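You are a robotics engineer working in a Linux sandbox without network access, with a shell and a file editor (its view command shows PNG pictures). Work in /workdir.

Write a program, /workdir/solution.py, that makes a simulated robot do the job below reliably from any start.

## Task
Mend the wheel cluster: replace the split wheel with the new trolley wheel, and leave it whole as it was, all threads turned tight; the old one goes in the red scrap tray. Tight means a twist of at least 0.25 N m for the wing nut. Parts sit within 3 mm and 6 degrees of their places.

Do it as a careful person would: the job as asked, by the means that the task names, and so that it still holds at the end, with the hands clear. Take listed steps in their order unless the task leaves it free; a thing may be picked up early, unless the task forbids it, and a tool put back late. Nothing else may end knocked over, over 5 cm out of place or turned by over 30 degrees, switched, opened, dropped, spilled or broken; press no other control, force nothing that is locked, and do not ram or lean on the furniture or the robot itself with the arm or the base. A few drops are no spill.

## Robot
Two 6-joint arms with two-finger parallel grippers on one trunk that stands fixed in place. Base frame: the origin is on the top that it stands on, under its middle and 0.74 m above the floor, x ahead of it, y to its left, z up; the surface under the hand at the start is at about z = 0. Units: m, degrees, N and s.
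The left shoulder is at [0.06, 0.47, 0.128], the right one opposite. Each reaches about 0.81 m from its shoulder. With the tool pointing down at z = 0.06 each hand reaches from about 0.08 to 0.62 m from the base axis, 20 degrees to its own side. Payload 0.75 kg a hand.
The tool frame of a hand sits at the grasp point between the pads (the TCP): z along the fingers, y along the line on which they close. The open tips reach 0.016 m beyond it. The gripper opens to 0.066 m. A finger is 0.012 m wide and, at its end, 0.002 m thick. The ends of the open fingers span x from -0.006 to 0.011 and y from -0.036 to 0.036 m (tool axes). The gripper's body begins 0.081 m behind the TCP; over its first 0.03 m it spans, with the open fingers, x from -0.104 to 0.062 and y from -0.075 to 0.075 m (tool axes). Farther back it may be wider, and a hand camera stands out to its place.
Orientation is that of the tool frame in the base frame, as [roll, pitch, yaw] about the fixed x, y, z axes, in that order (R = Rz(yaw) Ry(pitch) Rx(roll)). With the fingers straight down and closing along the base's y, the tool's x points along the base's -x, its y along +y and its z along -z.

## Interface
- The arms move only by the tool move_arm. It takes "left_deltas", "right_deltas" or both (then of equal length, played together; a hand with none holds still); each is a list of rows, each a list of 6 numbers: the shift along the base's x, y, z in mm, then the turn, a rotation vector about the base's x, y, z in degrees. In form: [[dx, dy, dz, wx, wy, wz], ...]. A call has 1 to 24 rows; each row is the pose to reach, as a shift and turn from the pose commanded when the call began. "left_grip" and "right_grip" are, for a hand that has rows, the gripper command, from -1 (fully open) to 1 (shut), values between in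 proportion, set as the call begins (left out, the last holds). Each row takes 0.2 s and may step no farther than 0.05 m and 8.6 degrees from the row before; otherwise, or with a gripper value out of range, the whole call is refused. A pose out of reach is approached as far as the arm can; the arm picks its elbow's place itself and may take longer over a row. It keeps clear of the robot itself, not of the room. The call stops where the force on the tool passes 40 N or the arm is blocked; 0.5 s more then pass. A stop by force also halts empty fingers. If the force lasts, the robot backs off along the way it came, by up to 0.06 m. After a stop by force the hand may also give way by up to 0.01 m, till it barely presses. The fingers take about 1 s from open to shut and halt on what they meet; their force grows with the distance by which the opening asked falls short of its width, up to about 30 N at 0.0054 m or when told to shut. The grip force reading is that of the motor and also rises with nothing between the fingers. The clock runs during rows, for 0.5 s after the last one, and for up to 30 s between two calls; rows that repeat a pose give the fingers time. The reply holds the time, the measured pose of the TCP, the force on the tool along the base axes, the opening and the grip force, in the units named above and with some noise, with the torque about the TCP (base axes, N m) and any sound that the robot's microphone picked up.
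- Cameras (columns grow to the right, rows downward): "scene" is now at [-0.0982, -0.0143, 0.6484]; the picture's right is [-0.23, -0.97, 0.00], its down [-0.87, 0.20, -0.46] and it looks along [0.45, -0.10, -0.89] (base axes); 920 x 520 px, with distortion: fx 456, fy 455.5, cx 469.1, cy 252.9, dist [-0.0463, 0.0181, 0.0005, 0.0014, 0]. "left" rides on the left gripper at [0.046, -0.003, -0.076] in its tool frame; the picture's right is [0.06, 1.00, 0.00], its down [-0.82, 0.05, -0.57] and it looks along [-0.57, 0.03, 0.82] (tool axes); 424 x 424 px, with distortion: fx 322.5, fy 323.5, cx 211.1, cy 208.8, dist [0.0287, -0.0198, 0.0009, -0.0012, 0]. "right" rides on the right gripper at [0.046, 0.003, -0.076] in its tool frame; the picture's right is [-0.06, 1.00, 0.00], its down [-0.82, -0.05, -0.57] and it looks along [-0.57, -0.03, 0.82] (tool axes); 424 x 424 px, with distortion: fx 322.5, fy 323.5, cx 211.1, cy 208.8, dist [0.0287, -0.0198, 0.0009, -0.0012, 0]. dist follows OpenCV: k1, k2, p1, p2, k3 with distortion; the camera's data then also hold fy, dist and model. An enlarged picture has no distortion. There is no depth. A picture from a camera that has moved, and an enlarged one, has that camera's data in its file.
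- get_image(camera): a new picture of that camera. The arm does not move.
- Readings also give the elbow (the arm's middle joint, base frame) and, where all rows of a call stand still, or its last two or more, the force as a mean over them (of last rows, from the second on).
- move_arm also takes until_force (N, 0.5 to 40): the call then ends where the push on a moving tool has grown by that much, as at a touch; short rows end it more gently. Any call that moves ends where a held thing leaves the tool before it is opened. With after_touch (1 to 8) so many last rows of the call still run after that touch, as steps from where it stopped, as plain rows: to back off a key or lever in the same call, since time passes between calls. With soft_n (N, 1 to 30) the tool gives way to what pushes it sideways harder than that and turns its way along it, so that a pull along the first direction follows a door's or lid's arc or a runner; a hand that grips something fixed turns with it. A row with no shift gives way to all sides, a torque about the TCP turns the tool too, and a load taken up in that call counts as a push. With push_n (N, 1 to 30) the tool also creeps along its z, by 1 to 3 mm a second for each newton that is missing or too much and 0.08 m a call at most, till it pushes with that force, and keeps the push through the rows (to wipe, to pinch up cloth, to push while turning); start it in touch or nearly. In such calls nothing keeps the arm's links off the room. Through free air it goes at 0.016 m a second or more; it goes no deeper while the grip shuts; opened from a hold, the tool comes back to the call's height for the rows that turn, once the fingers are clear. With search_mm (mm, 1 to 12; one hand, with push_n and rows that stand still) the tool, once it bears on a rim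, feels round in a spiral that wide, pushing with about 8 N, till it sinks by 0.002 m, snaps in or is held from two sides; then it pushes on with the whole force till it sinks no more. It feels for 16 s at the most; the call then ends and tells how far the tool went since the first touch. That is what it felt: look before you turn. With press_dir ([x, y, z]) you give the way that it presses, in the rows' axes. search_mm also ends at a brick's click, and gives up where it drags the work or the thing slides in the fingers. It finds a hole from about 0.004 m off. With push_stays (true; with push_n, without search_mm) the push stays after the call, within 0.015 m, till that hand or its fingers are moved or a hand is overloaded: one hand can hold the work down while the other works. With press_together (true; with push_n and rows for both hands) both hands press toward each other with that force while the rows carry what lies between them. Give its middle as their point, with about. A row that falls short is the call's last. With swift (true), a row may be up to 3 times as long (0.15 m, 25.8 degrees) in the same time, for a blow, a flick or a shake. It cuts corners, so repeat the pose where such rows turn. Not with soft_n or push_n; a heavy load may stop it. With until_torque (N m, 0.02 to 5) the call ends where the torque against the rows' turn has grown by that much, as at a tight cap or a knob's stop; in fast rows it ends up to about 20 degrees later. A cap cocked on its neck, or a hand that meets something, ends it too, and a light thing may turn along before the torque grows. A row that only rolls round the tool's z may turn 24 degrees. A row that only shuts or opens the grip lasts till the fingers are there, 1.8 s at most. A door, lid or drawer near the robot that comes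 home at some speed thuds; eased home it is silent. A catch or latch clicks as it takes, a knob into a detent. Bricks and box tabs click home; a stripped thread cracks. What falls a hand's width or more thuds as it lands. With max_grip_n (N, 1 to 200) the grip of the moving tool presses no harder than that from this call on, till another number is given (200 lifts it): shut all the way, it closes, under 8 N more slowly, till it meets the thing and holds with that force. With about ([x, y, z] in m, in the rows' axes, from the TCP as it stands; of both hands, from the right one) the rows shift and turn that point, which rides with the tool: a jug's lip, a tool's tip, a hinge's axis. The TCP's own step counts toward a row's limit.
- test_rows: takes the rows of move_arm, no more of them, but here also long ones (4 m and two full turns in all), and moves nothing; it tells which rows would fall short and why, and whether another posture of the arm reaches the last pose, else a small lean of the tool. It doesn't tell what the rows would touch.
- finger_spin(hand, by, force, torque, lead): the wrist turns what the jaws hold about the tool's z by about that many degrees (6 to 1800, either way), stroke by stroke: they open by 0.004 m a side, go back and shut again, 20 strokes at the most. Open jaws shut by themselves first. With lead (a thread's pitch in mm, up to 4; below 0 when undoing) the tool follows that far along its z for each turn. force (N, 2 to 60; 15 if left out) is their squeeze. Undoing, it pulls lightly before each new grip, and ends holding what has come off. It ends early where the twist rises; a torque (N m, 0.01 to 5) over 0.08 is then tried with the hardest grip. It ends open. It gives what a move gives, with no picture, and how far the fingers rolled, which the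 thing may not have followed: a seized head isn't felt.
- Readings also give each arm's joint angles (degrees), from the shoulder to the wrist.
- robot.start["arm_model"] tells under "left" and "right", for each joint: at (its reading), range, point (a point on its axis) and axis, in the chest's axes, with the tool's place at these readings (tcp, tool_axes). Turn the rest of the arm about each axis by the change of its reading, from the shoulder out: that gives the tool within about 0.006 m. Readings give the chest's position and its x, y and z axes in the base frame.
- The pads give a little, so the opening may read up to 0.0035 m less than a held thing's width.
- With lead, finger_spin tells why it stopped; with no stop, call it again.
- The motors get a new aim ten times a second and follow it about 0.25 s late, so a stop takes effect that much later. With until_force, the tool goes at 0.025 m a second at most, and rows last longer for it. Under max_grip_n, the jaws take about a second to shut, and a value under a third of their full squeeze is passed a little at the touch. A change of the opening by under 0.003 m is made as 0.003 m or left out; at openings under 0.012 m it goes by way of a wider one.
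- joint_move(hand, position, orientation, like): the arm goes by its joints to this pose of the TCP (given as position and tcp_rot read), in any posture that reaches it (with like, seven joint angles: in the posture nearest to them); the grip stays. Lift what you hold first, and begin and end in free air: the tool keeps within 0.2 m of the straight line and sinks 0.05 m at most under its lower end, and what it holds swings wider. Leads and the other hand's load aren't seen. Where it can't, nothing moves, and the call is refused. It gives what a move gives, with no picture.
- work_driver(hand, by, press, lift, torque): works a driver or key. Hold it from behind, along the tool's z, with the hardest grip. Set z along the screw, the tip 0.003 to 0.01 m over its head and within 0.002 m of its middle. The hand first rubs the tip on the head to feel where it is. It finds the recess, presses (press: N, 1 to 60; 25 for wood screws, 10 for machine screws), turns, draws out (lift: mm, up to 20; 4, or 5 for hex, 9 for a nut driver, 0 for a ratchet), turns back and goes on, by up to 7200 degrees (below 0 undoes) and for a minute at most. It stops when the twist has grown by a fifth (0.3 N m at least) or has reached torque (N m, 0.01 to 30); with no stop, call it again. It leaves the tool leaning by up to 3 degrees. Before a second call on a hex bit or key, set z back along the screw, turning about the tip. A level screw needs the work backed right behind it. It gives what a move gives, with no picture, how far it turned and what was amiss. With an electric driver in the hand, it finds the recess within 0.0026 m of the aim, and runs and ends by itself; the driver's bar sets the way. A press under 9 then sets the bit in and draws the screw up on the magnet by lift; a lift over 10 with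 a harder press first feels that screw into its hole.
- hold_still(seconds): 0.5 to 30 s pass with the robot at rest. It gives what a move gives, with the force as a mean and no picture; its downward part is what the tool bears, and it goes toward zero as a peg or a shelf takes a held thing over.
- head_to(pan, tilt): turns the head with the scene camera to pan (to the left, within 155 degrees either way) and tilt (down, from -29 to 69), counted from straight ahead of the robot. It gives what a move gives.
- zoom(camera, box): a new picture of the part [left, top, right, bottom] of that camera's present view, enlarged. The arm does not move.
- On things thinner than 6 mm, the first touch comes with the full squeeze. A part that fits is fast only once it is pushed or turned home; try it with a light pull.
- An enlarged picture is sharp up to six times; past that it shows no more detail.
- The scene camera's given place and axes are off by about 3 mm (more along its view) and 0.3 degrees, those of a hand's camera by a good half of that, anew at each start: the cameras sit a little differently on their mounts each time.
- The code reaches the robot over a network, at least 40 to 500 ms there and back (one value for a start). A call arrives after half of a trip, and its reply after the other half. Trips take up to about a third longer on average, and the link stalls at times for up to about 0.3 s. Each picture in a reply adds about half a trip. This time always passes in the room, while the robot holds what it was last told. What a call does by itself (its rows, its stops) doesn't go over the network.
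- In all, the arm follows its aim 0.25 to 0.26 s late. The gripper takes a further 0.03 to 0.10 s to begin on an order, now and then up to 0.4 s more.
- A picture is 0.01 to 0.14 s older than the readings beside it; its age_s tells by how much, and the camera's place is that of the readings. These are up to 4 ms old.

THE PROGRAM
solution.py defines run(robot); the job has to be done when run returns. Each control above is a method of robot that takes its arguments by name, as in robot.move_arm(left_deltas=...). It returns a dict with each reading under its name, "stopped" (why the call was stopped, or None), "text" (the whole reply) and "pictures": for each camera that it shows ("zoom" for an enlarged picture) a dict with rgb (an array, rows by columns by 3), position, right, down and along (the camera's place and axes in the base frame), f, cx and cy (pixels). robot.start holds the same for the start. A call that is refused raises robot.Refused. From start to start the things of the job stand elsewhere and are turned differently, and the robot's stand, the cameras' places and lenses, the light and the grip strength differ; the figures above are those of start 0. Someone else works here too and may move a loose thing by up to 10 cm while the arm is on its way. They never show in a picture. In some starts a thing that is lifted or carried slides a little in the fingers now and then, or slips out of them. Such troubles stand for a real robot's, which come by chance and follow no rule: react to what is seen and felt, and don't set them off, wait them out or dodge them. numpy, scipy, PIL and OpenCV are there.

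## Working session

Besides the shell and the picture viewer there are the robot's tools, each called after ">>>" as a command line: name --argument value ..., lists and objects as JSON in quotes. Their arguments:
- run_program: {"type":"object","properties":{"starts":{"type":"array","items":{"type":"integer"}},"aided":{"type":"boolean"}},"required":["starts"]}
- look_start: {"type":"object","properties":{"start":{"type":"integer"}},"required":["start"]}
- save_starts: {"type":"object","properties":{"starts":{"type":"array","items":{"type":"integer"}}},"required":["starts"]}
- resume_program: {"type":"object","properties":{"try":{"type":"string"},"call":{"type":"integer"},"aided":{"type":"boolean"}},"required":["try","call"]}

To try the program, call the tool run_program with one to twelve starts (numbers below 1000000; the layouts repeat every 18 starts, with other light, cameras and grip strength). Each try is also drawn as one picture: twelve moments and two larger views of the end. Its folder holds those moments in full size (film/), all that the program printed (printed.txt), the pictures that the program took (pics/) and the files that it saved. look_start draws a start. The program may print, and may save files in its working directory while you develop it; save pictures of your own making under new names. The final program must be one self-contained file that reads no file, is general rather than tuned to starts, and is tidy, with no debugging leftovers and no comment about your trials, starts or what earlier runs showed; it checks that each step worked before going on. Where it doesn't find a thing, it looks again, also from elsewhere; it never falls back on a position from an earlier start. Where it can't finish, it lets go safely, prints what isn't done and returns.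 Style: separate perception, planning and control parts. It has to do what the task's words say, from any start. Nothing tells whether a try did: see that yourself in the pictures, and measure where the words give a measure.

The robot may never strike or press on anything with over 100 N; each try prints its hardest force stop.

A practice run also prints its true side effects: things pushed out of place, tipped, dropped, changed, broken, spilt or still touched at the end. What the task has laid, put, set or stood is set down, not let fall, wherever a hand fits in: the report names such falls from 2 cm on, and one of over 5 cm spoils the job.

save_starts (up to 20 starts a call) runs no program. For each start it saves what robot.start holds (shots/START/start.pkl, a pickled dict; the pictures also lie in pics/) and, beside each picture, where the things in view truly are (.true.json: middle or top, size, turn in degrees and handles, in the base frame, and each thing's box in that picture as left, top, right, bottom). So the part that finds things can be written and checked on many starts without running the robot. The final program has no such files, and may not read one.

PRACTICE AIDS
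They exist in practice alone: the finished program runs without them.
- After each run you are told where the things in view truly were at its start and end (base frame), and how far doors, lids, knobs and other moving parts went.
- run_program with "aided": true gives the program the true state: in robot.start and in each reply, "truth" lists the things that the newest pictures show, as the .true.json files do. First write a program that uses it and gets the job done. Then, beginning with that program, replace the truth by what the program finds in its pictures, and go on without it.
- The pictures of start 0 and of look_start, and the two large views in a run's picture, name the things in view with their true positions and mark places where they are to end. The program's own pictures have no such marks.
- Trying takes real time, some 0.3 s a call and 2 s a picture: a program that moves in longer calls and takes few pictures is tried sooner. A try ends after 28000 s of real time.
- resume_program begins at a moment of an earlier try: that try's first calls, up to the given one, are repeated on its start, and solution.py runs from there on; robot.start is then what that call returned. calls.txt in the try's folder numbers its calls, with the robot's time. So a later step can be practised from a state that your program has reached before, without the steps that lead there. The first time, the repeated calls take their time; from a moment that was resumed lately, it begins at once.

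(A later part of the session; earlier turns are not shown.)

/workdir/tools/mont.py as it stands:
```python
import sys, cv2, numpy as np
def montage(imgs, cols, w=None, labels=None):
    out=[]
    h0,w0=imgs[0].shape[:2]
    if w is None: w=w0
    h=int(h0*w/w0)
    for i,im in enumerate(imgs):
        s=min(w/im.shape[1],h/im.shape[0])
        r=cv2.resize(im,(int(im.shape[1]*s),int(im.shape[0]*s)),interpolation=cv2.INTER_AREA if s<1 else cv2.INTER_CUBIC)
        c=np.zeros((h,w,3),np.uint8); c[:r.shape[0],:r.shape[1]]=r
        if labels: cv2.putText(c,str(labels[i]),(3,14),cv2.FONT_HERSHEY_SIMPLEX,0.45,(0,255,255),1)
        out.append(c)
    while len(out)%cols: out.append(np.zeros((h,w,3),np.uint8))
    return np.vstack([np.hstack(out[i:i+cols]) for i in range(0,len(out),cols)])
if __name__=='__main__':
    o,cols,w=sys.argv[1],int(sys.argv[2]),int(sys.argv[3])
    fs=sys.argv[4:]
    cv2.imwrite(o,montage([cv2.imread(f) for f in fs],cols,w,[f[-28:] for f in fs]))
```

View /workdir/view/m1.png

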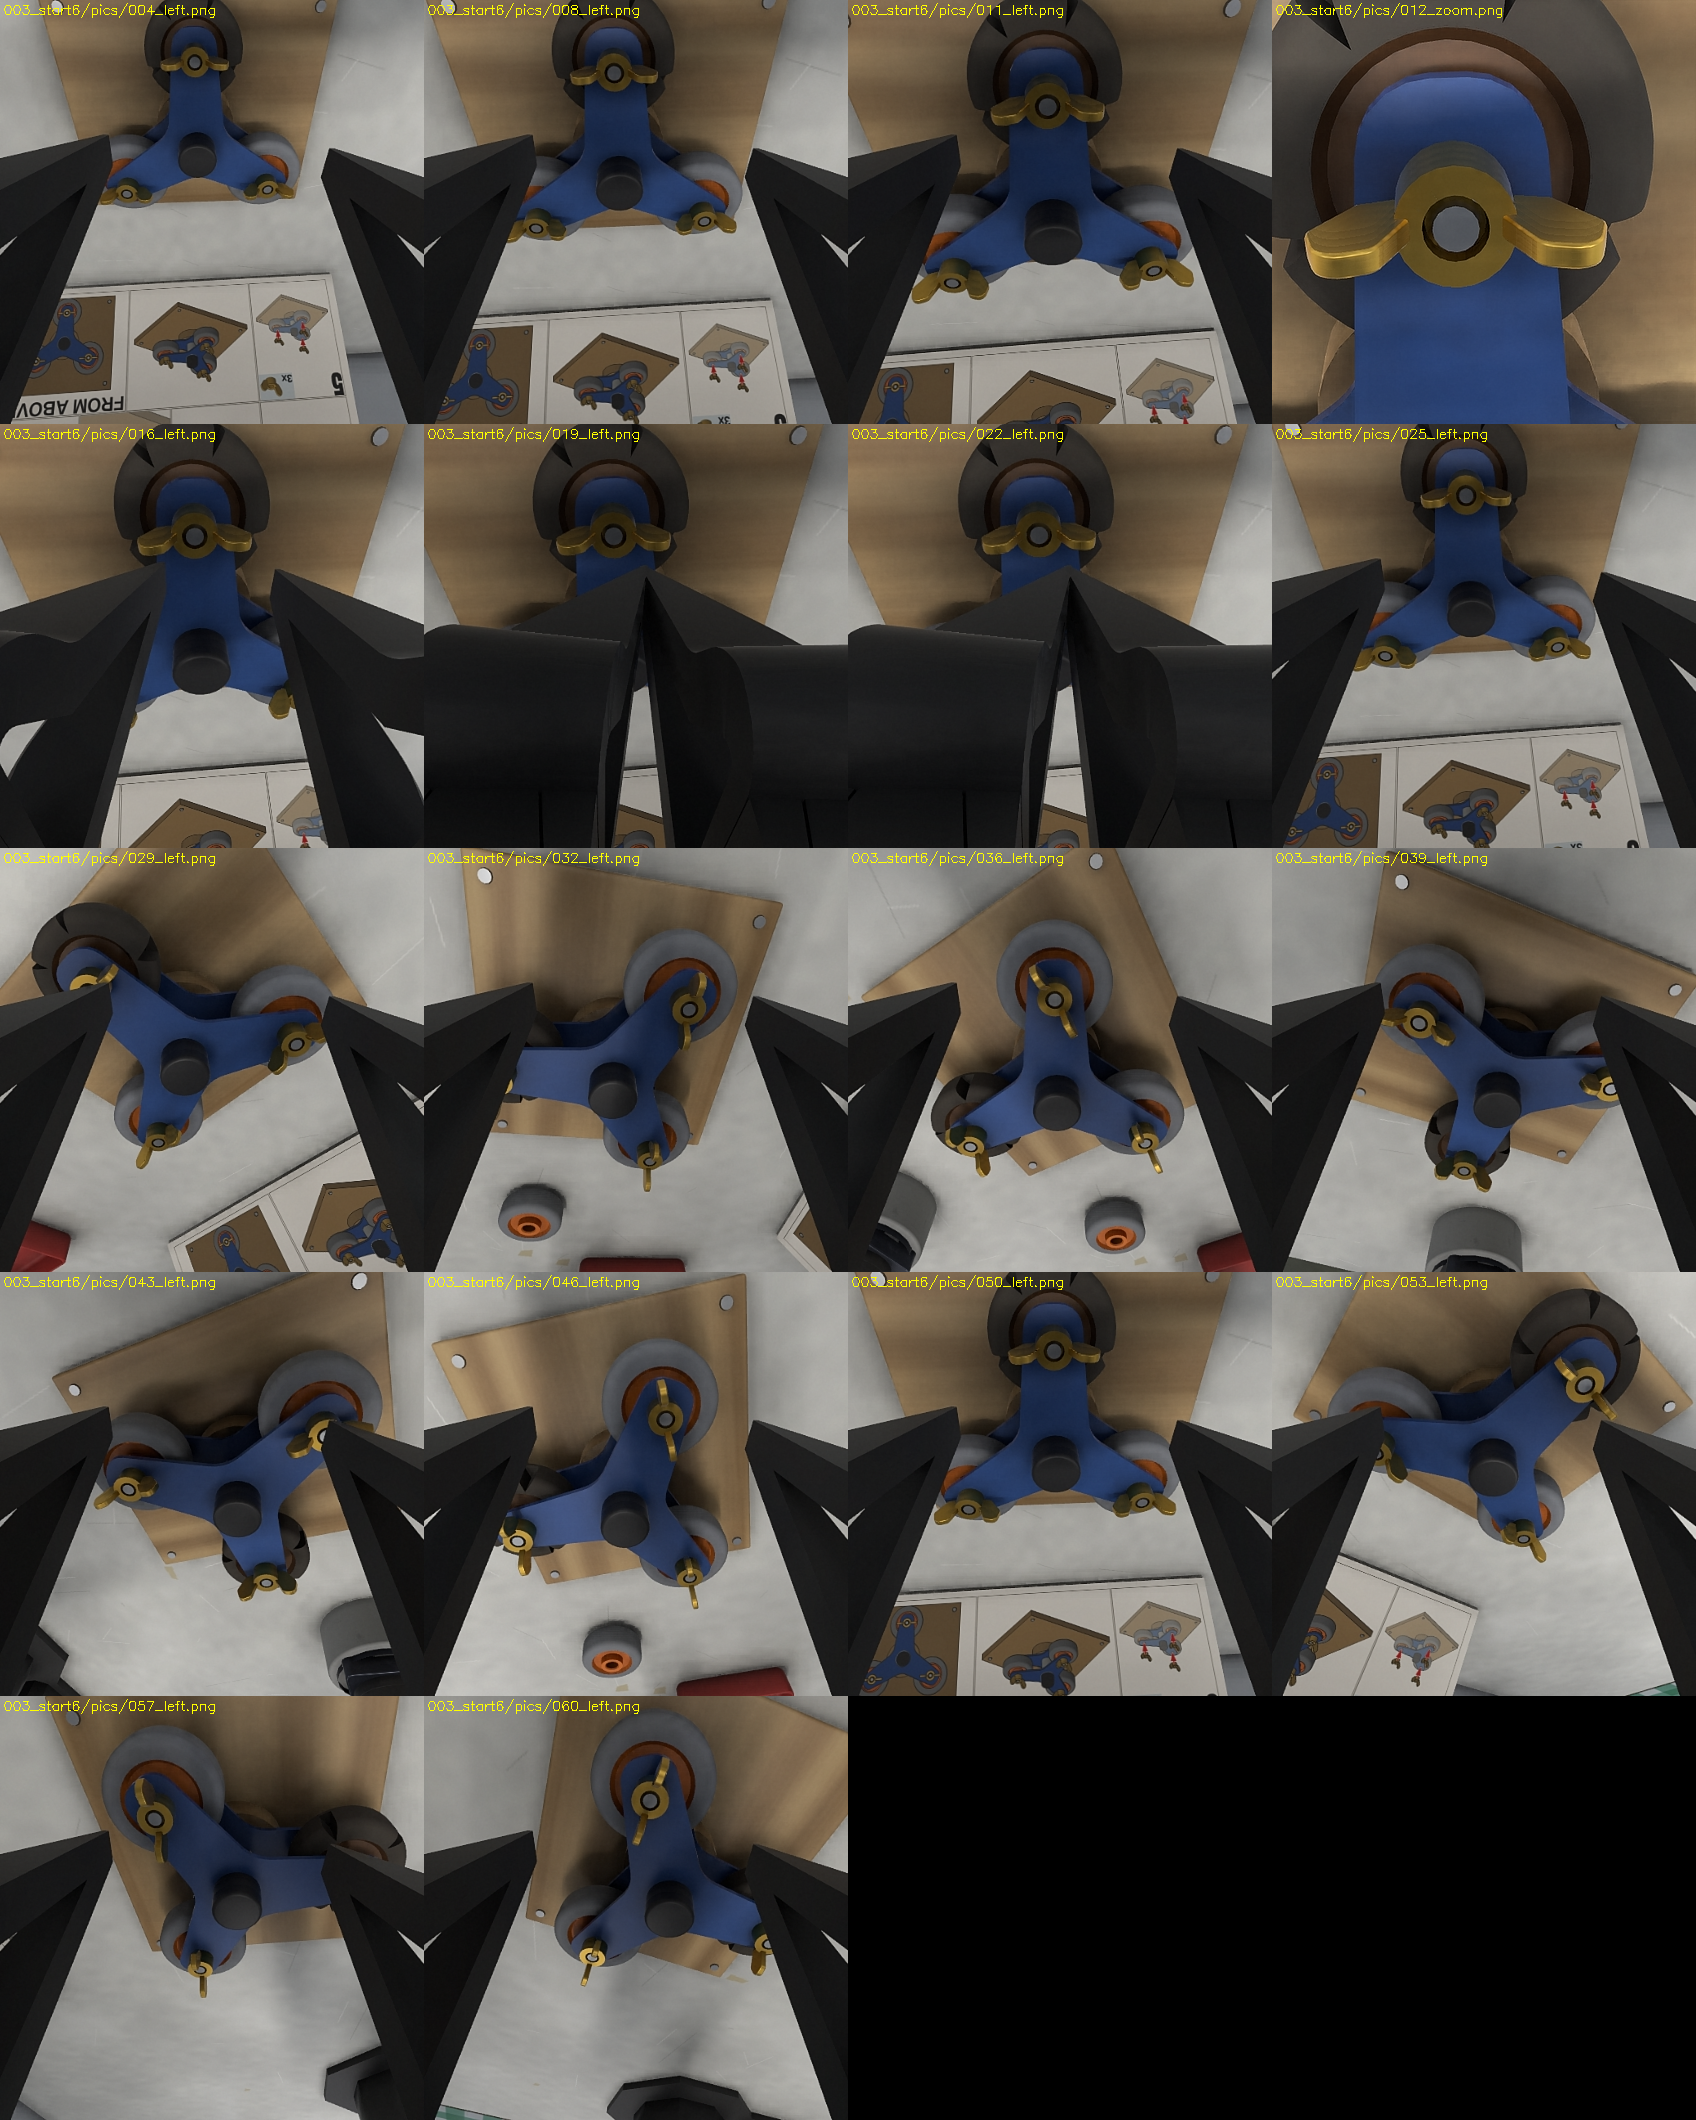

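```bash
cd /workdir; cat > dev/cam.py <<'E'
import numpy as np, cv2, json
def load(path):
    d=json.load(open(path.replace('.png','.json'))); d['rgb']=cv2.imread(path)[:,:,::-1].copy(); return d
def ray(d,u,v):
    K=np.array([[d['f'],0,d['cx']],[0,d.get('fy',d['f']),d['cy']],[0,0,1]])
    p=cv2.undistortPoints(np.array([[[u,v]]],float),K,np.array(d.get('dist',[0]*5),float))[0,0]
    return p[0]*np.array(d['right'])+p[1]*np.array(d['down'])+np.array(d['along'])
def onz(d,u,v,z):
    r=ray(d,u,v); p=np.array(d['position']); return p+r*(z-p[2])/r[2]
E
python3 - <<'E'
import sys; sys.path.insert(0,'dev')
from cam import *
d=load('runs/002_start0/pics/001_zoom.png')
np.set_printoptions(precision=4,suppress=True)
for n,ps,z in [('corner',[(183,130),(625,49),(703,407),(210,510)],0.012),('screw',[(605,70),(670,385),(235,477),(207,146)],0.013),('stud',[(260,151),(521,102),(419,327)],0.076),('knob',[(398,183),(365,186),(431,178)],0.083),('new',[(854,281),(829,281),(879,281),(806,285),(902,282),(840,282),(868,282)],0.028)]:
    for p in ps: print(n,onz(d,*p,z))
E
python3 - <<'E'
import cv2
a=cv2.imread('/workdir/runs/003_start6/pics/032_left.png')
b=cv2.imread('/workdir/runs/002_start0/pics/002_zoom.png')
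c=cv2.resize(a[0:300,120:424],None,fx=3,fy=3,interpolation=cv2.INTER_NEAREST)
import numpy as np
b=b[:,200:720]; b=cv2.resize(b,(900,900))
cv2.imwrite('/workdir/view/a.png',np.hstack([c,b]))
E
```

```text
corner [0.3324 0.1698 0.012 ]
corner [ 0.3305 -0.0283  0.012 ]
corner [ 0.1523 -0.0286  0.012 ]
corner [0.1536 0.1696 0.012 ]
screw [ 0.3208 -0.0175  0.013 ]
screw [ 0.1644 -0.0173  0.013 ]
screw [0.1647 0.1587 0.013 ]
screw [0.3211 0.1597 0.013 ]
stud [0.2725 0.1222 0.076 ]
stud [0.2718 0.0183 0.076 ]
stud [0.1825 0.0702 0.076 ]
knob [0.2416 0.0697 0.083 ]
knob [0.2431 0.0822 0.083 ]
knob [0.2409 0.057  0.083 ]
new [ 0.1863 -0.0997  0.028 ]
new [ 0.1887 -0.0897  0.028 ]
new [ 0.184  -0.1098  0.028 ]
new [ 0.189  -0.0801  0.028 ]
new [ 0.1815 -0.1189  0.028 ]
new [ 0.1872 -0.094   0.028 ]
new [ 0.1846 -0.1052  0.028 ]
```

View /workdir/view/a.png

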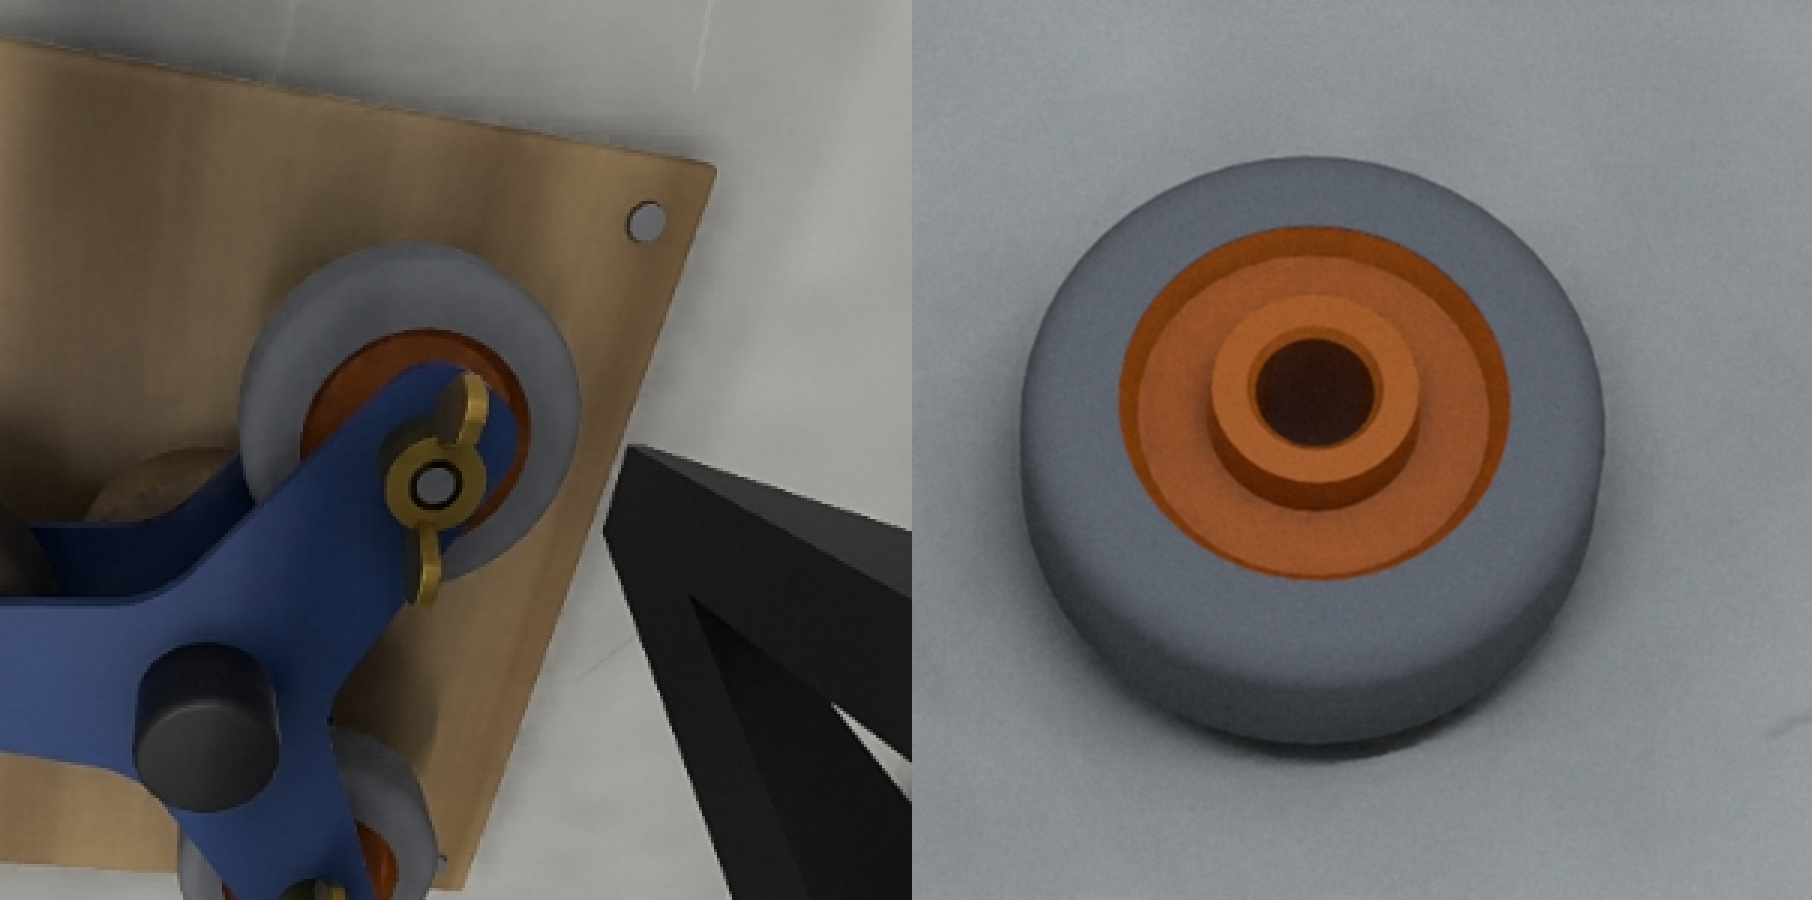

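```bash
cd /workdir; cat > dev/ef.py <<'E'
import numpy as np, cv2
from scipy.spatial.transform import Rotation as Rot
from scipy import ndimage as ndi
def T(R=np.eye(3),p=(0,0,0)):
    M=np.eye(4); M[:3,:3]=R; M[:3,3]=p; return M
def planar(x,y,z=0,yaw=0): return T(Rot.from_euler('z',yaw,degrees=True).as_matrix(),(x,y,z))
def ap(M,P): return np.asarray(P)@M[:3,:3].T+M[:3,3]
inv=np.linalg.inv
class View:
    def __init__(s,d):
        s.rgb=np.asarray(d['rgb']).astype(np.float32)
        R=np.column_stack([d['right'],d['down'],d['along']]); u,_,vt=np.linalg.svd(R)
        s.pose=T(u@vt,d['position'])
        s.f=np.array([d['f'],d.get('fy',d['f'])]); s.c=np.array([d['cx'],d['cy']]); s.dist=np.array(d.get('dist',np.zeros(5)),float)
        b=cv2.GaussianBlur(s.rgb,(0,0),0.7); S=b.sum(2)+25
        s.smooth=b
        s.maps=np.dstack([(b[...,0]-b[...,2])/S, np.log(S)*0.3])
        s.h,s.w=S.shape
    def px(s,P):
        z=np.maximum(P[...,2],1e-3); x=np.clip(P[...,0]/z,-1.5,1.5); y=np.clip(P[...,1]/z,-1.5,1.5); r=x*x+y*y
        k1,k2,p1,p2,k3=s.dist; g=1+r*(k1+r*(k2+r*k3))
        return np.stack([x*g+2*p1*x*y+p2*(r+2*x*x), y*g+p1*(r+2*y*y)+2*p2*x*y],-1)*s.f+s.c
    def sample(s,img,uv):
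        return cv2.remap(img,uv[...,0].astype(np.float32),uv[...,1].astype(np.float32),cv2.INTER_LINEAR,borderMode=cv2.BORDER_REPLICATE)
def circle(c,r,n):
    a=np.arange(n)*2*np.pi/n; N=np.stack([np.cos(a),np.sin(a),0*a],1)
    return np.array(c)+r*N,N
def line(a,b,n):
    a=np.array(a,float);b=np.array(b,float); t=(np.arange(n)+.5)/n; d=(b-a)/np.linalg.norm(b-a)
    return a+t[:,None]*(b-a),np.tile([d[1],-d[0],0],(n,1))
def hidden(P,eye,cyls):
    out=np.zeros(len(P),bool); D=eye-P
    for cx,cy,r,z0,z1 in cyls:
        t0=np.maximum((z0-P[:,2])/D[:,2],0); t1=(z1-P[:,2])/D[:,2]
        q=P[:,:2]-[cx,cy]; d=D[:,:2]
        t=np.clip(-(q*d).sum(1)/((d*d).sum(1)+1e-12),t0,np.maximum(t1,t0))
        out|=(t1>1e-4)&(np.linalg.norm(q+t[:,None]*d,axis=1)<r)
    return out
def measure(v,M,P,N,W,reach,fine,mask=None):
    """M: part->camera. W: (n,2) weights on maps, inside minus outside"""
    Pc=ap(M,P); uv=v.px(Pc)
    tang=np.cross([0,0,1.],N)
    t=v.px(ap(M,P+tang*1e-4))-uv; n=np.stack([t[:,1],-t[:,0]],1); n/=np.linalg.norm(n,axis=1,keepdims=True)+1e-12
    o=v.px(ap(M,P+N*1e-4))-uv; n*=np.sign((o*n).sum(1))[:,None]
    ok=(Pc[:,2]>0.01)&(uv>3).all(1)&(uv<[v.w-4,v.h-4]).all(1)
    s=np.arange(-reach-1,reach+1.01,0.5)
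    pts=uv[:,None]+s[None,:,None]*n[:,None]
    f=(v.sample(v.maps,pts)*W[:,None]).sum(2)
    g=f[:,:-4]-f[:,4:]; sm=s[2:-2]
    if mask is not None:
        m=v.sample(mask,pts); g=np.where(np.maximum(m[:,:-4],m[:,4:])>0.01,0,g)
    k=np.argmax(g*np.exp(-0.5*(sm/(reach*1.0))**2),1); i=np.arange(len(P))
    st=g[i,k]; off=sm[k]
    ok&=st>0.04
    if fine:
        s2=np.arange(-2,2.01,0.5)
        c=v.sample(v.smooth,uv[:,None]+(off[:,None]+s2)[:,:,None]*n[:,None])
        d=c[:,0]-c[:,-1]; pr=(c*d[:,None]).sum(2); gg=np.maximum(pr[:,:-1]-pr[:,1:],0)**2
        off=off+(gg*(s2[:-1]+.25)).sum(1)/(gg.sum(1)+1e-9)
    return uv+off[:,None]*n,n,ok
def expm(x): return T(Rot.from_rotvec(x[3:]).as_matrix(),x[:3])
def draw(v,M,P,ok=None,img=None,sc=2,col=(0,255,0)):
    if img is None: img=cv2.resize(v.rgb[:,:,::-1].astype(np.uint8),None,fx=sc,fy=sc,interpolation=cv2.INTER_CUBIC)
    for i,u in enumerate(v.px(ap(M,P))):
        cv2.circle(img,(int((u[0]+.5)*sc*8-4),int((u[1]+.5)*sc*8-4)),7,col if ok is None or ok[i] else (0,0,255),-1,cv2.LINE_AA,3)
    return img
E
cat > dev/ba1.py <<'E'
import sys; sys.path.insert(0,'/workdir/dev'); sys.path.insert(0,'/workdir/tools')
from ef import *
import pickle
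from mont import montage
from scipy.optimize import least_squares
np.set_printoptions(precision=2,suppress=True,linewidth=160)
log=pickle.load(open('runs/003_start6/log.pkl','rb'))
G0=dict(bz=12,bx=90,by=100,sx=78,sy=88,sz=13,sr=4,rimr=20,rimz=60,studz=76,studr=2.5,nutz=76,nutr=7.5)
def model(G):
    g={k:v/1000 for k,v in G.items()}; E=[]
    def add(pn,w): E.append((pn[0],pn[1],np.tile(w,(len(pn[0]),1))))
    cs=[(-g['bx'],-g['by']),(g['bx'],-g['by']),(g['bx'],g['by']),(-g['bx'],g['by'])]
    for i in range(4):
        add(line((*cs[i],g['bz']),(*cs[(i+1)%4],g['bz']),30),(1,0))
        add(circle((np.sign(cs[i][0])*g['sx'],np.sign(cs[i][1])*g['sy'],g['sz']),g['sr'],12),(-1,0))
    for a in (180,60,-60):
        x,y=.06*np.cos(np.radians(a)),.06*np.sin(np.radians(a))
        add(circle((x,y,g['rimz']),g['rimr'],40),(1,0))
        add(circle((x,y,g['studz']),g['studr'],12),(-.5,.5))
        add(circle((x,y,g['nutz']),g['nutr'],20),(1,0))
    return [np.vstack(x) for x in zip(*E)]
cyl=[(0,0,.013,.062,.083)]
for a in (180,60,-60):
    x,y=np.cos(np.radians(a)),np.sin(np.radians(a))
    cyl+=[(.06*x,.06*y,.029,.035,.057),(.06*x,.06*y,.008,.065,.075)]+[(r*x,r*y,.018-r*.08,.062,.065) for r in np.arange(0,.066,.008)]
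def visible(M,P,N):
    eye=inv(M)[:3,3]
    ok=~hidden(P,eye,cyl)
    side=(np.abs(P[:,2]-P[0,2])<1e-6)&(((eye-P)*N).sum(1)>0)
    return ok&~side
def fingers(v):
    m=(v.smooth.max(2)<48).astype(np.uint8); m=cv2.morphologyEx(m,cv2.MORPH_OPEN,np.ones((7,7)))
    n,l=cv2.connectedComponents(m); k=set(l[-5,:])|set(l[200:,3])|set(l[200:,-4]); k.discard(0)
    return cv2.dilate(np.isin(l,list(k)).astype(np.float32),np.ones((7,7)))
C=planar(.24,.065)
def fit(v,M,mod,mask,reaches=(30,20,12,8,5,3,2,2)):
    P,N,W=mod
    for reach in reaches:
        q,n,ok=measure(v,M,P,N,W,reach,reach<=3,mask); ok&=visible(M,P,N)
        f=lambda x:np.r_[((v.px(ap(M@expm(x),P[ok]))-q[ok])*n[ok]).sum(1),x/np.r_[[.02]*3,[.1]*3]*reach/6]
        r=least_squares(f,np.zeros(6),loss='cauchy',f_scale=reach/4,x_scale=[.001]*3+[.01]*3); M=M@expm(r.x)
    return M,q,n,ok,np.median(np.abs(r.fun))
if __name__=='__main__':
    vs=[(View(o['pictures']['left']),o) for n,k,o in log if n=='get_image' and 'left' in o['pictures'] and o['left_opening']>.06]
    G=dict(G0); Ms=[inv(v.pose)@C for v,o in vs]; masks=[fingers(v) for v,o in vs]
    keys=list(G)
    for it in range(4):
        mod=model(G); obs=[]
        for i,(v,o) in enumerate(vs):
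            Ms[i],q,n,ok,e=fit(v,Ms[i],mod,masks[i],*(() if it==0 else [(5,3,2)])); obs.append((q,n,ok,e))
        print([round(o[3],2) for o in obs])
        def f(x):
            P=model(dict(zip(keys,x[:len(keys)])))[0]; out=[(x[:len(keys)]-list(G0.values()))*[(30 if k=='bz' else .3) for k in keys]]
            for i,(v,o) in enumerate(vs):
                q,n,ok,_=obs[i]; out.append(((v.px(ap(Ms[i]@expm(x[len(keys)+6*i:][:6]/1000),P[ok]))-q[ok])*n[ok]).sum(1))
            return np.concatenate(out)
        r=least_squares(f,np.r_[list(G.values()),np.zeros(6*len(vs))],loss='cauchy',f_scale=.5,max_nfev=8)
        G=dict(zip(keys,r.x)); Ms=[M@expm(r.x[len(keys)+6*i:][:6]/1000) for i,M in enumerate(Ms)]
        print({k:round(float(x),2) for k,x in G.items()})
    mod=model(G)
    cv2.imwrite('view/a.png',montage([draw(v,M,mod[0],ob[2]) for (v,o),M,ob in list(zip(vs,Ms,obs))[::3]],3,640))
    out=[]
    for (v,o),M in zip(vs,Ms):
        true=C@inv(M); D=true@inv(v.pose); tool=T(Rot.from_euler('xyz',o['left_tcp_rot'],degrees=True).as_matrix(),o['left_position'])
        print(np.array(o['left_joint angles']),(ap(D,tool[:3,3])-tool[:3,3])*1000,Rot.from_matrix(D[:3,:3]).as_rotvec(degrees=True))
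        out.append((o['left_joint angles'],tool,v.pose,true,o['left_contact_force'],o['left_moment']))
    pickle.dump(out,open('dev/cal003.pkl','wb'))
E
time python3 dev/ba1.py
```

```text
Traceback (most recent call last):
  File "/workdir/dev/ba1.py", line 44, in <module>
    vs=[(View(o['pictures']['left']),o) for n,k,o in log if n=='get_image' and 'left' in o['pictures'] and o['left_opening']>.06]
                                                                                                           ~^^^^^^^^^^^^^^^^
KeyError: 'left_opening'

real	0m0.787s
user	0m0.653s
sys	0m0.149s
```

View /workdir/view/a.png

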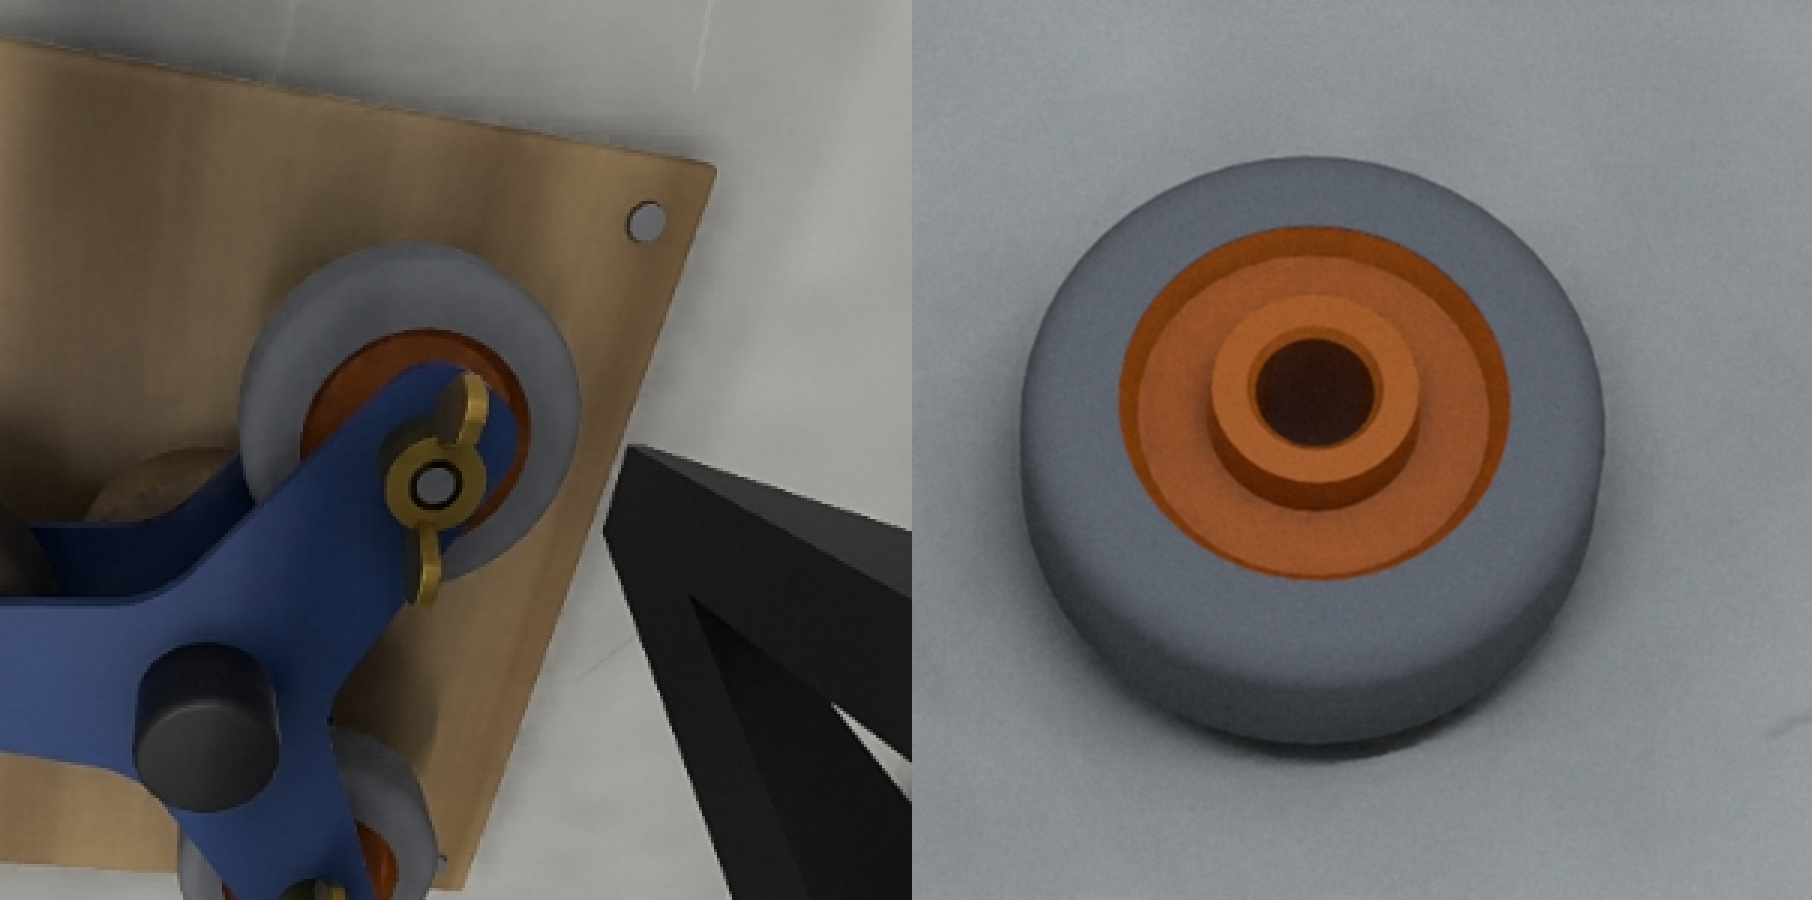

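```bash
cd /workdir; python3 - <<'E'
s=open('dev/ba1.py').read()
s=s.replace("""    vs=[(View(o['pictures']['left']),o) for n,k,o in log if n=='get_image' and 'left' in o['pictures'] and o['left_opening']>.06]""","""    vs=[]
    for n,k,o in log:
        if 'left_opening' in o: last=o
        if n=='get_image' and 'left' in o['pictures'] and last['left_opening']>.06: vs.append((View(o['pictures']['left']),last))
    print(o.keys(), o['text'])""")
open('dev/ba1.py','w').write(s)
E
time python3 dev/ba1.py
```

```text
dict_keys(['stopped', 'text', 'taken', 'truth', 'pictures']) taken
[np.float64(0.31), np.float64(1.0), np.float64(0.57), np.float64(0.97), np.float64(0.26), np.float64(0.31), np.float64(0.92), np.float64(0.77), np.float64(0.64), np.float64(0.5), np.float64(0.38), np.float64(0.27), np.float64(0.24), np.float64(1.0)]
{'bz': 12.0, 'bx': 90.07, 'by': 100.1, 'sx': 78.06, 'sy': 88.15, 'sz': 14.73, 'sr': 3.27, 'rimr': 19.95, 'rimz': 59.57, 'studz': 76.46, 'studr': 2.89, 'nutz': 76.39, 'nutr': 8.0}
[np.float64(0.11), np.float64(0.93), np.float64(0.61), np.float64(0.85), np.float64(0.09), np.float64(0.1), np.float64(0.91), np.float64(0.65), np.float64(0.35), np.float64(0.65), np.float64(0.1), np.float64(0.12), np.float64(0.11), np.float64(0.88)]
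{'bz': 12.0, 'bx': 89.99, 'by': 100.01, 'sx': 78.02, 'sy': 88.03, 'sz': 14.77, 'sr': 3.36, 'rimr': 19.95, 'rimz': 59.32, 'studz': 76.28, 'studr': 2.95, 'nutz': 76.2, 'nutr': 8.05}
[np.float64(0.11), np.float64(0.92), np.float64(0.45), np.float64(1.04), np.float64(0.08), np.float64(0.09), np.float64(1.0), np.float64(0.65), np.float64(0.11), np.float64(0.75), np.float64(0.11), np.float64(0.1), np.float64(0.1), np.float64(1.0)]
{'bz': 12.0, 'bx': 89.96, 'by': 99.96, 'sx': 77.98, 'sy': 88.03, 'sz': 14.8, 'sr': 3.37, 'rimr': 19.94, 'rimz': 59.28, 'studz': 76.21, 'studr': 2.94, 'nutz': 76.12, 'nutr': 8.05}
[np.float64(0.11), np.float64(0.93), np.float64(0.54), np.float64(1.0), np.float64(0.08), np.float64(0.1), np.float64(0.81), np.float64(0.54), np.float64(0.1), np.float64(0.74), np.float64(0.11), np.float64(0.1), np.float64(0.09), np.float64(0.97)]
{'bz': 12.0, 'bx': 89.95, 'by': 99.96, 'sx': 77.98, 'sy': 88.03, 'sz': 14.78, 'sr': 3.37, 'rimr': 19.94, 'rimz': 59.27, 'studz': 76.2, 'studr': 2.94, 'nutz': 76.1, 'nutr': 8.06}
[74.8 11.9  0.  80.  -0.2 88.  74.8] [ 8.04  2.03 -2.96] [ 3.66 -4.33 -3.29]
[73.5 12.4  0.  87.8  0.1 79.3 73.5] [ -2.47 -19.17  -3.32] [10.54 -6.14 -1.37]
[73.5 15.3  0.  91.8 -0.1 72.8 73.5] [ 1.66  1.82 26.95] [-1.76  6.17  0.85]
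[73.4 13.6  0.  87.  -0.1 79.5 73.3] [ -2.35 -18.78  -3.87] [10.56 -6.16 -1.25]
[69.7  7.8  0.  97.1  0.2 75.2 29.3] [ 6.59  4.04 -2.9 ] [ 3.95 -3.95 -4.4 ]
[ 63.4   7.2   0.   97.9   0.4  75.1 -16.7] [ 5.33  6.14 -2.65] [ 4.34 -3.61 -4.43]
[ 59.   11.6   0.   92.    0.1  76.6 -61.1] [-1.71  0.27 -2.74] [-3.75 -6.33 -3.84]
[  58.3   19.7    0.    80.1    0.    80.3 -101.9] [  6.63  12.95 -13.27] [-3.41  4.37  9.41]
[  60.9   27.     0.    68.5    0.    84.7 -139.3] [ 6.9   6.12 -2.43] [ 4.36 -3.53 -3.54]
[ 61.6   8.7   0.   96.   -0.2  75.1 -38.4] [ -6.54 -13.19  14.43] [12.1  -5.26 -2.1 ]
[74.  13.8  0.  87.7 -0.3 77.8 74.3] [ 7.43  2.2  -2.7 ] [ 3.7 -4.2 -4.1]
[ 73.2  22.    0.   76.5   0.   81.6 113.4] [ 8.36  1.72 -2.96] [ 3.71 -4.18 -3.86]
[ 69.9  28.9   0.   65.5  -0.2  85.9 150.2] [ 8.24  2.64 -2.77] [ 3.84 -4.   -3.46]
[ 66.5  29.8   0.   63.5  -0.2  86.2 175. ] [-11.06  -7.54   8.16] [  6.87 -11.35   3.8 ]
real	0m8.086s
user	0m10.833s
sys	0m0.276s
```

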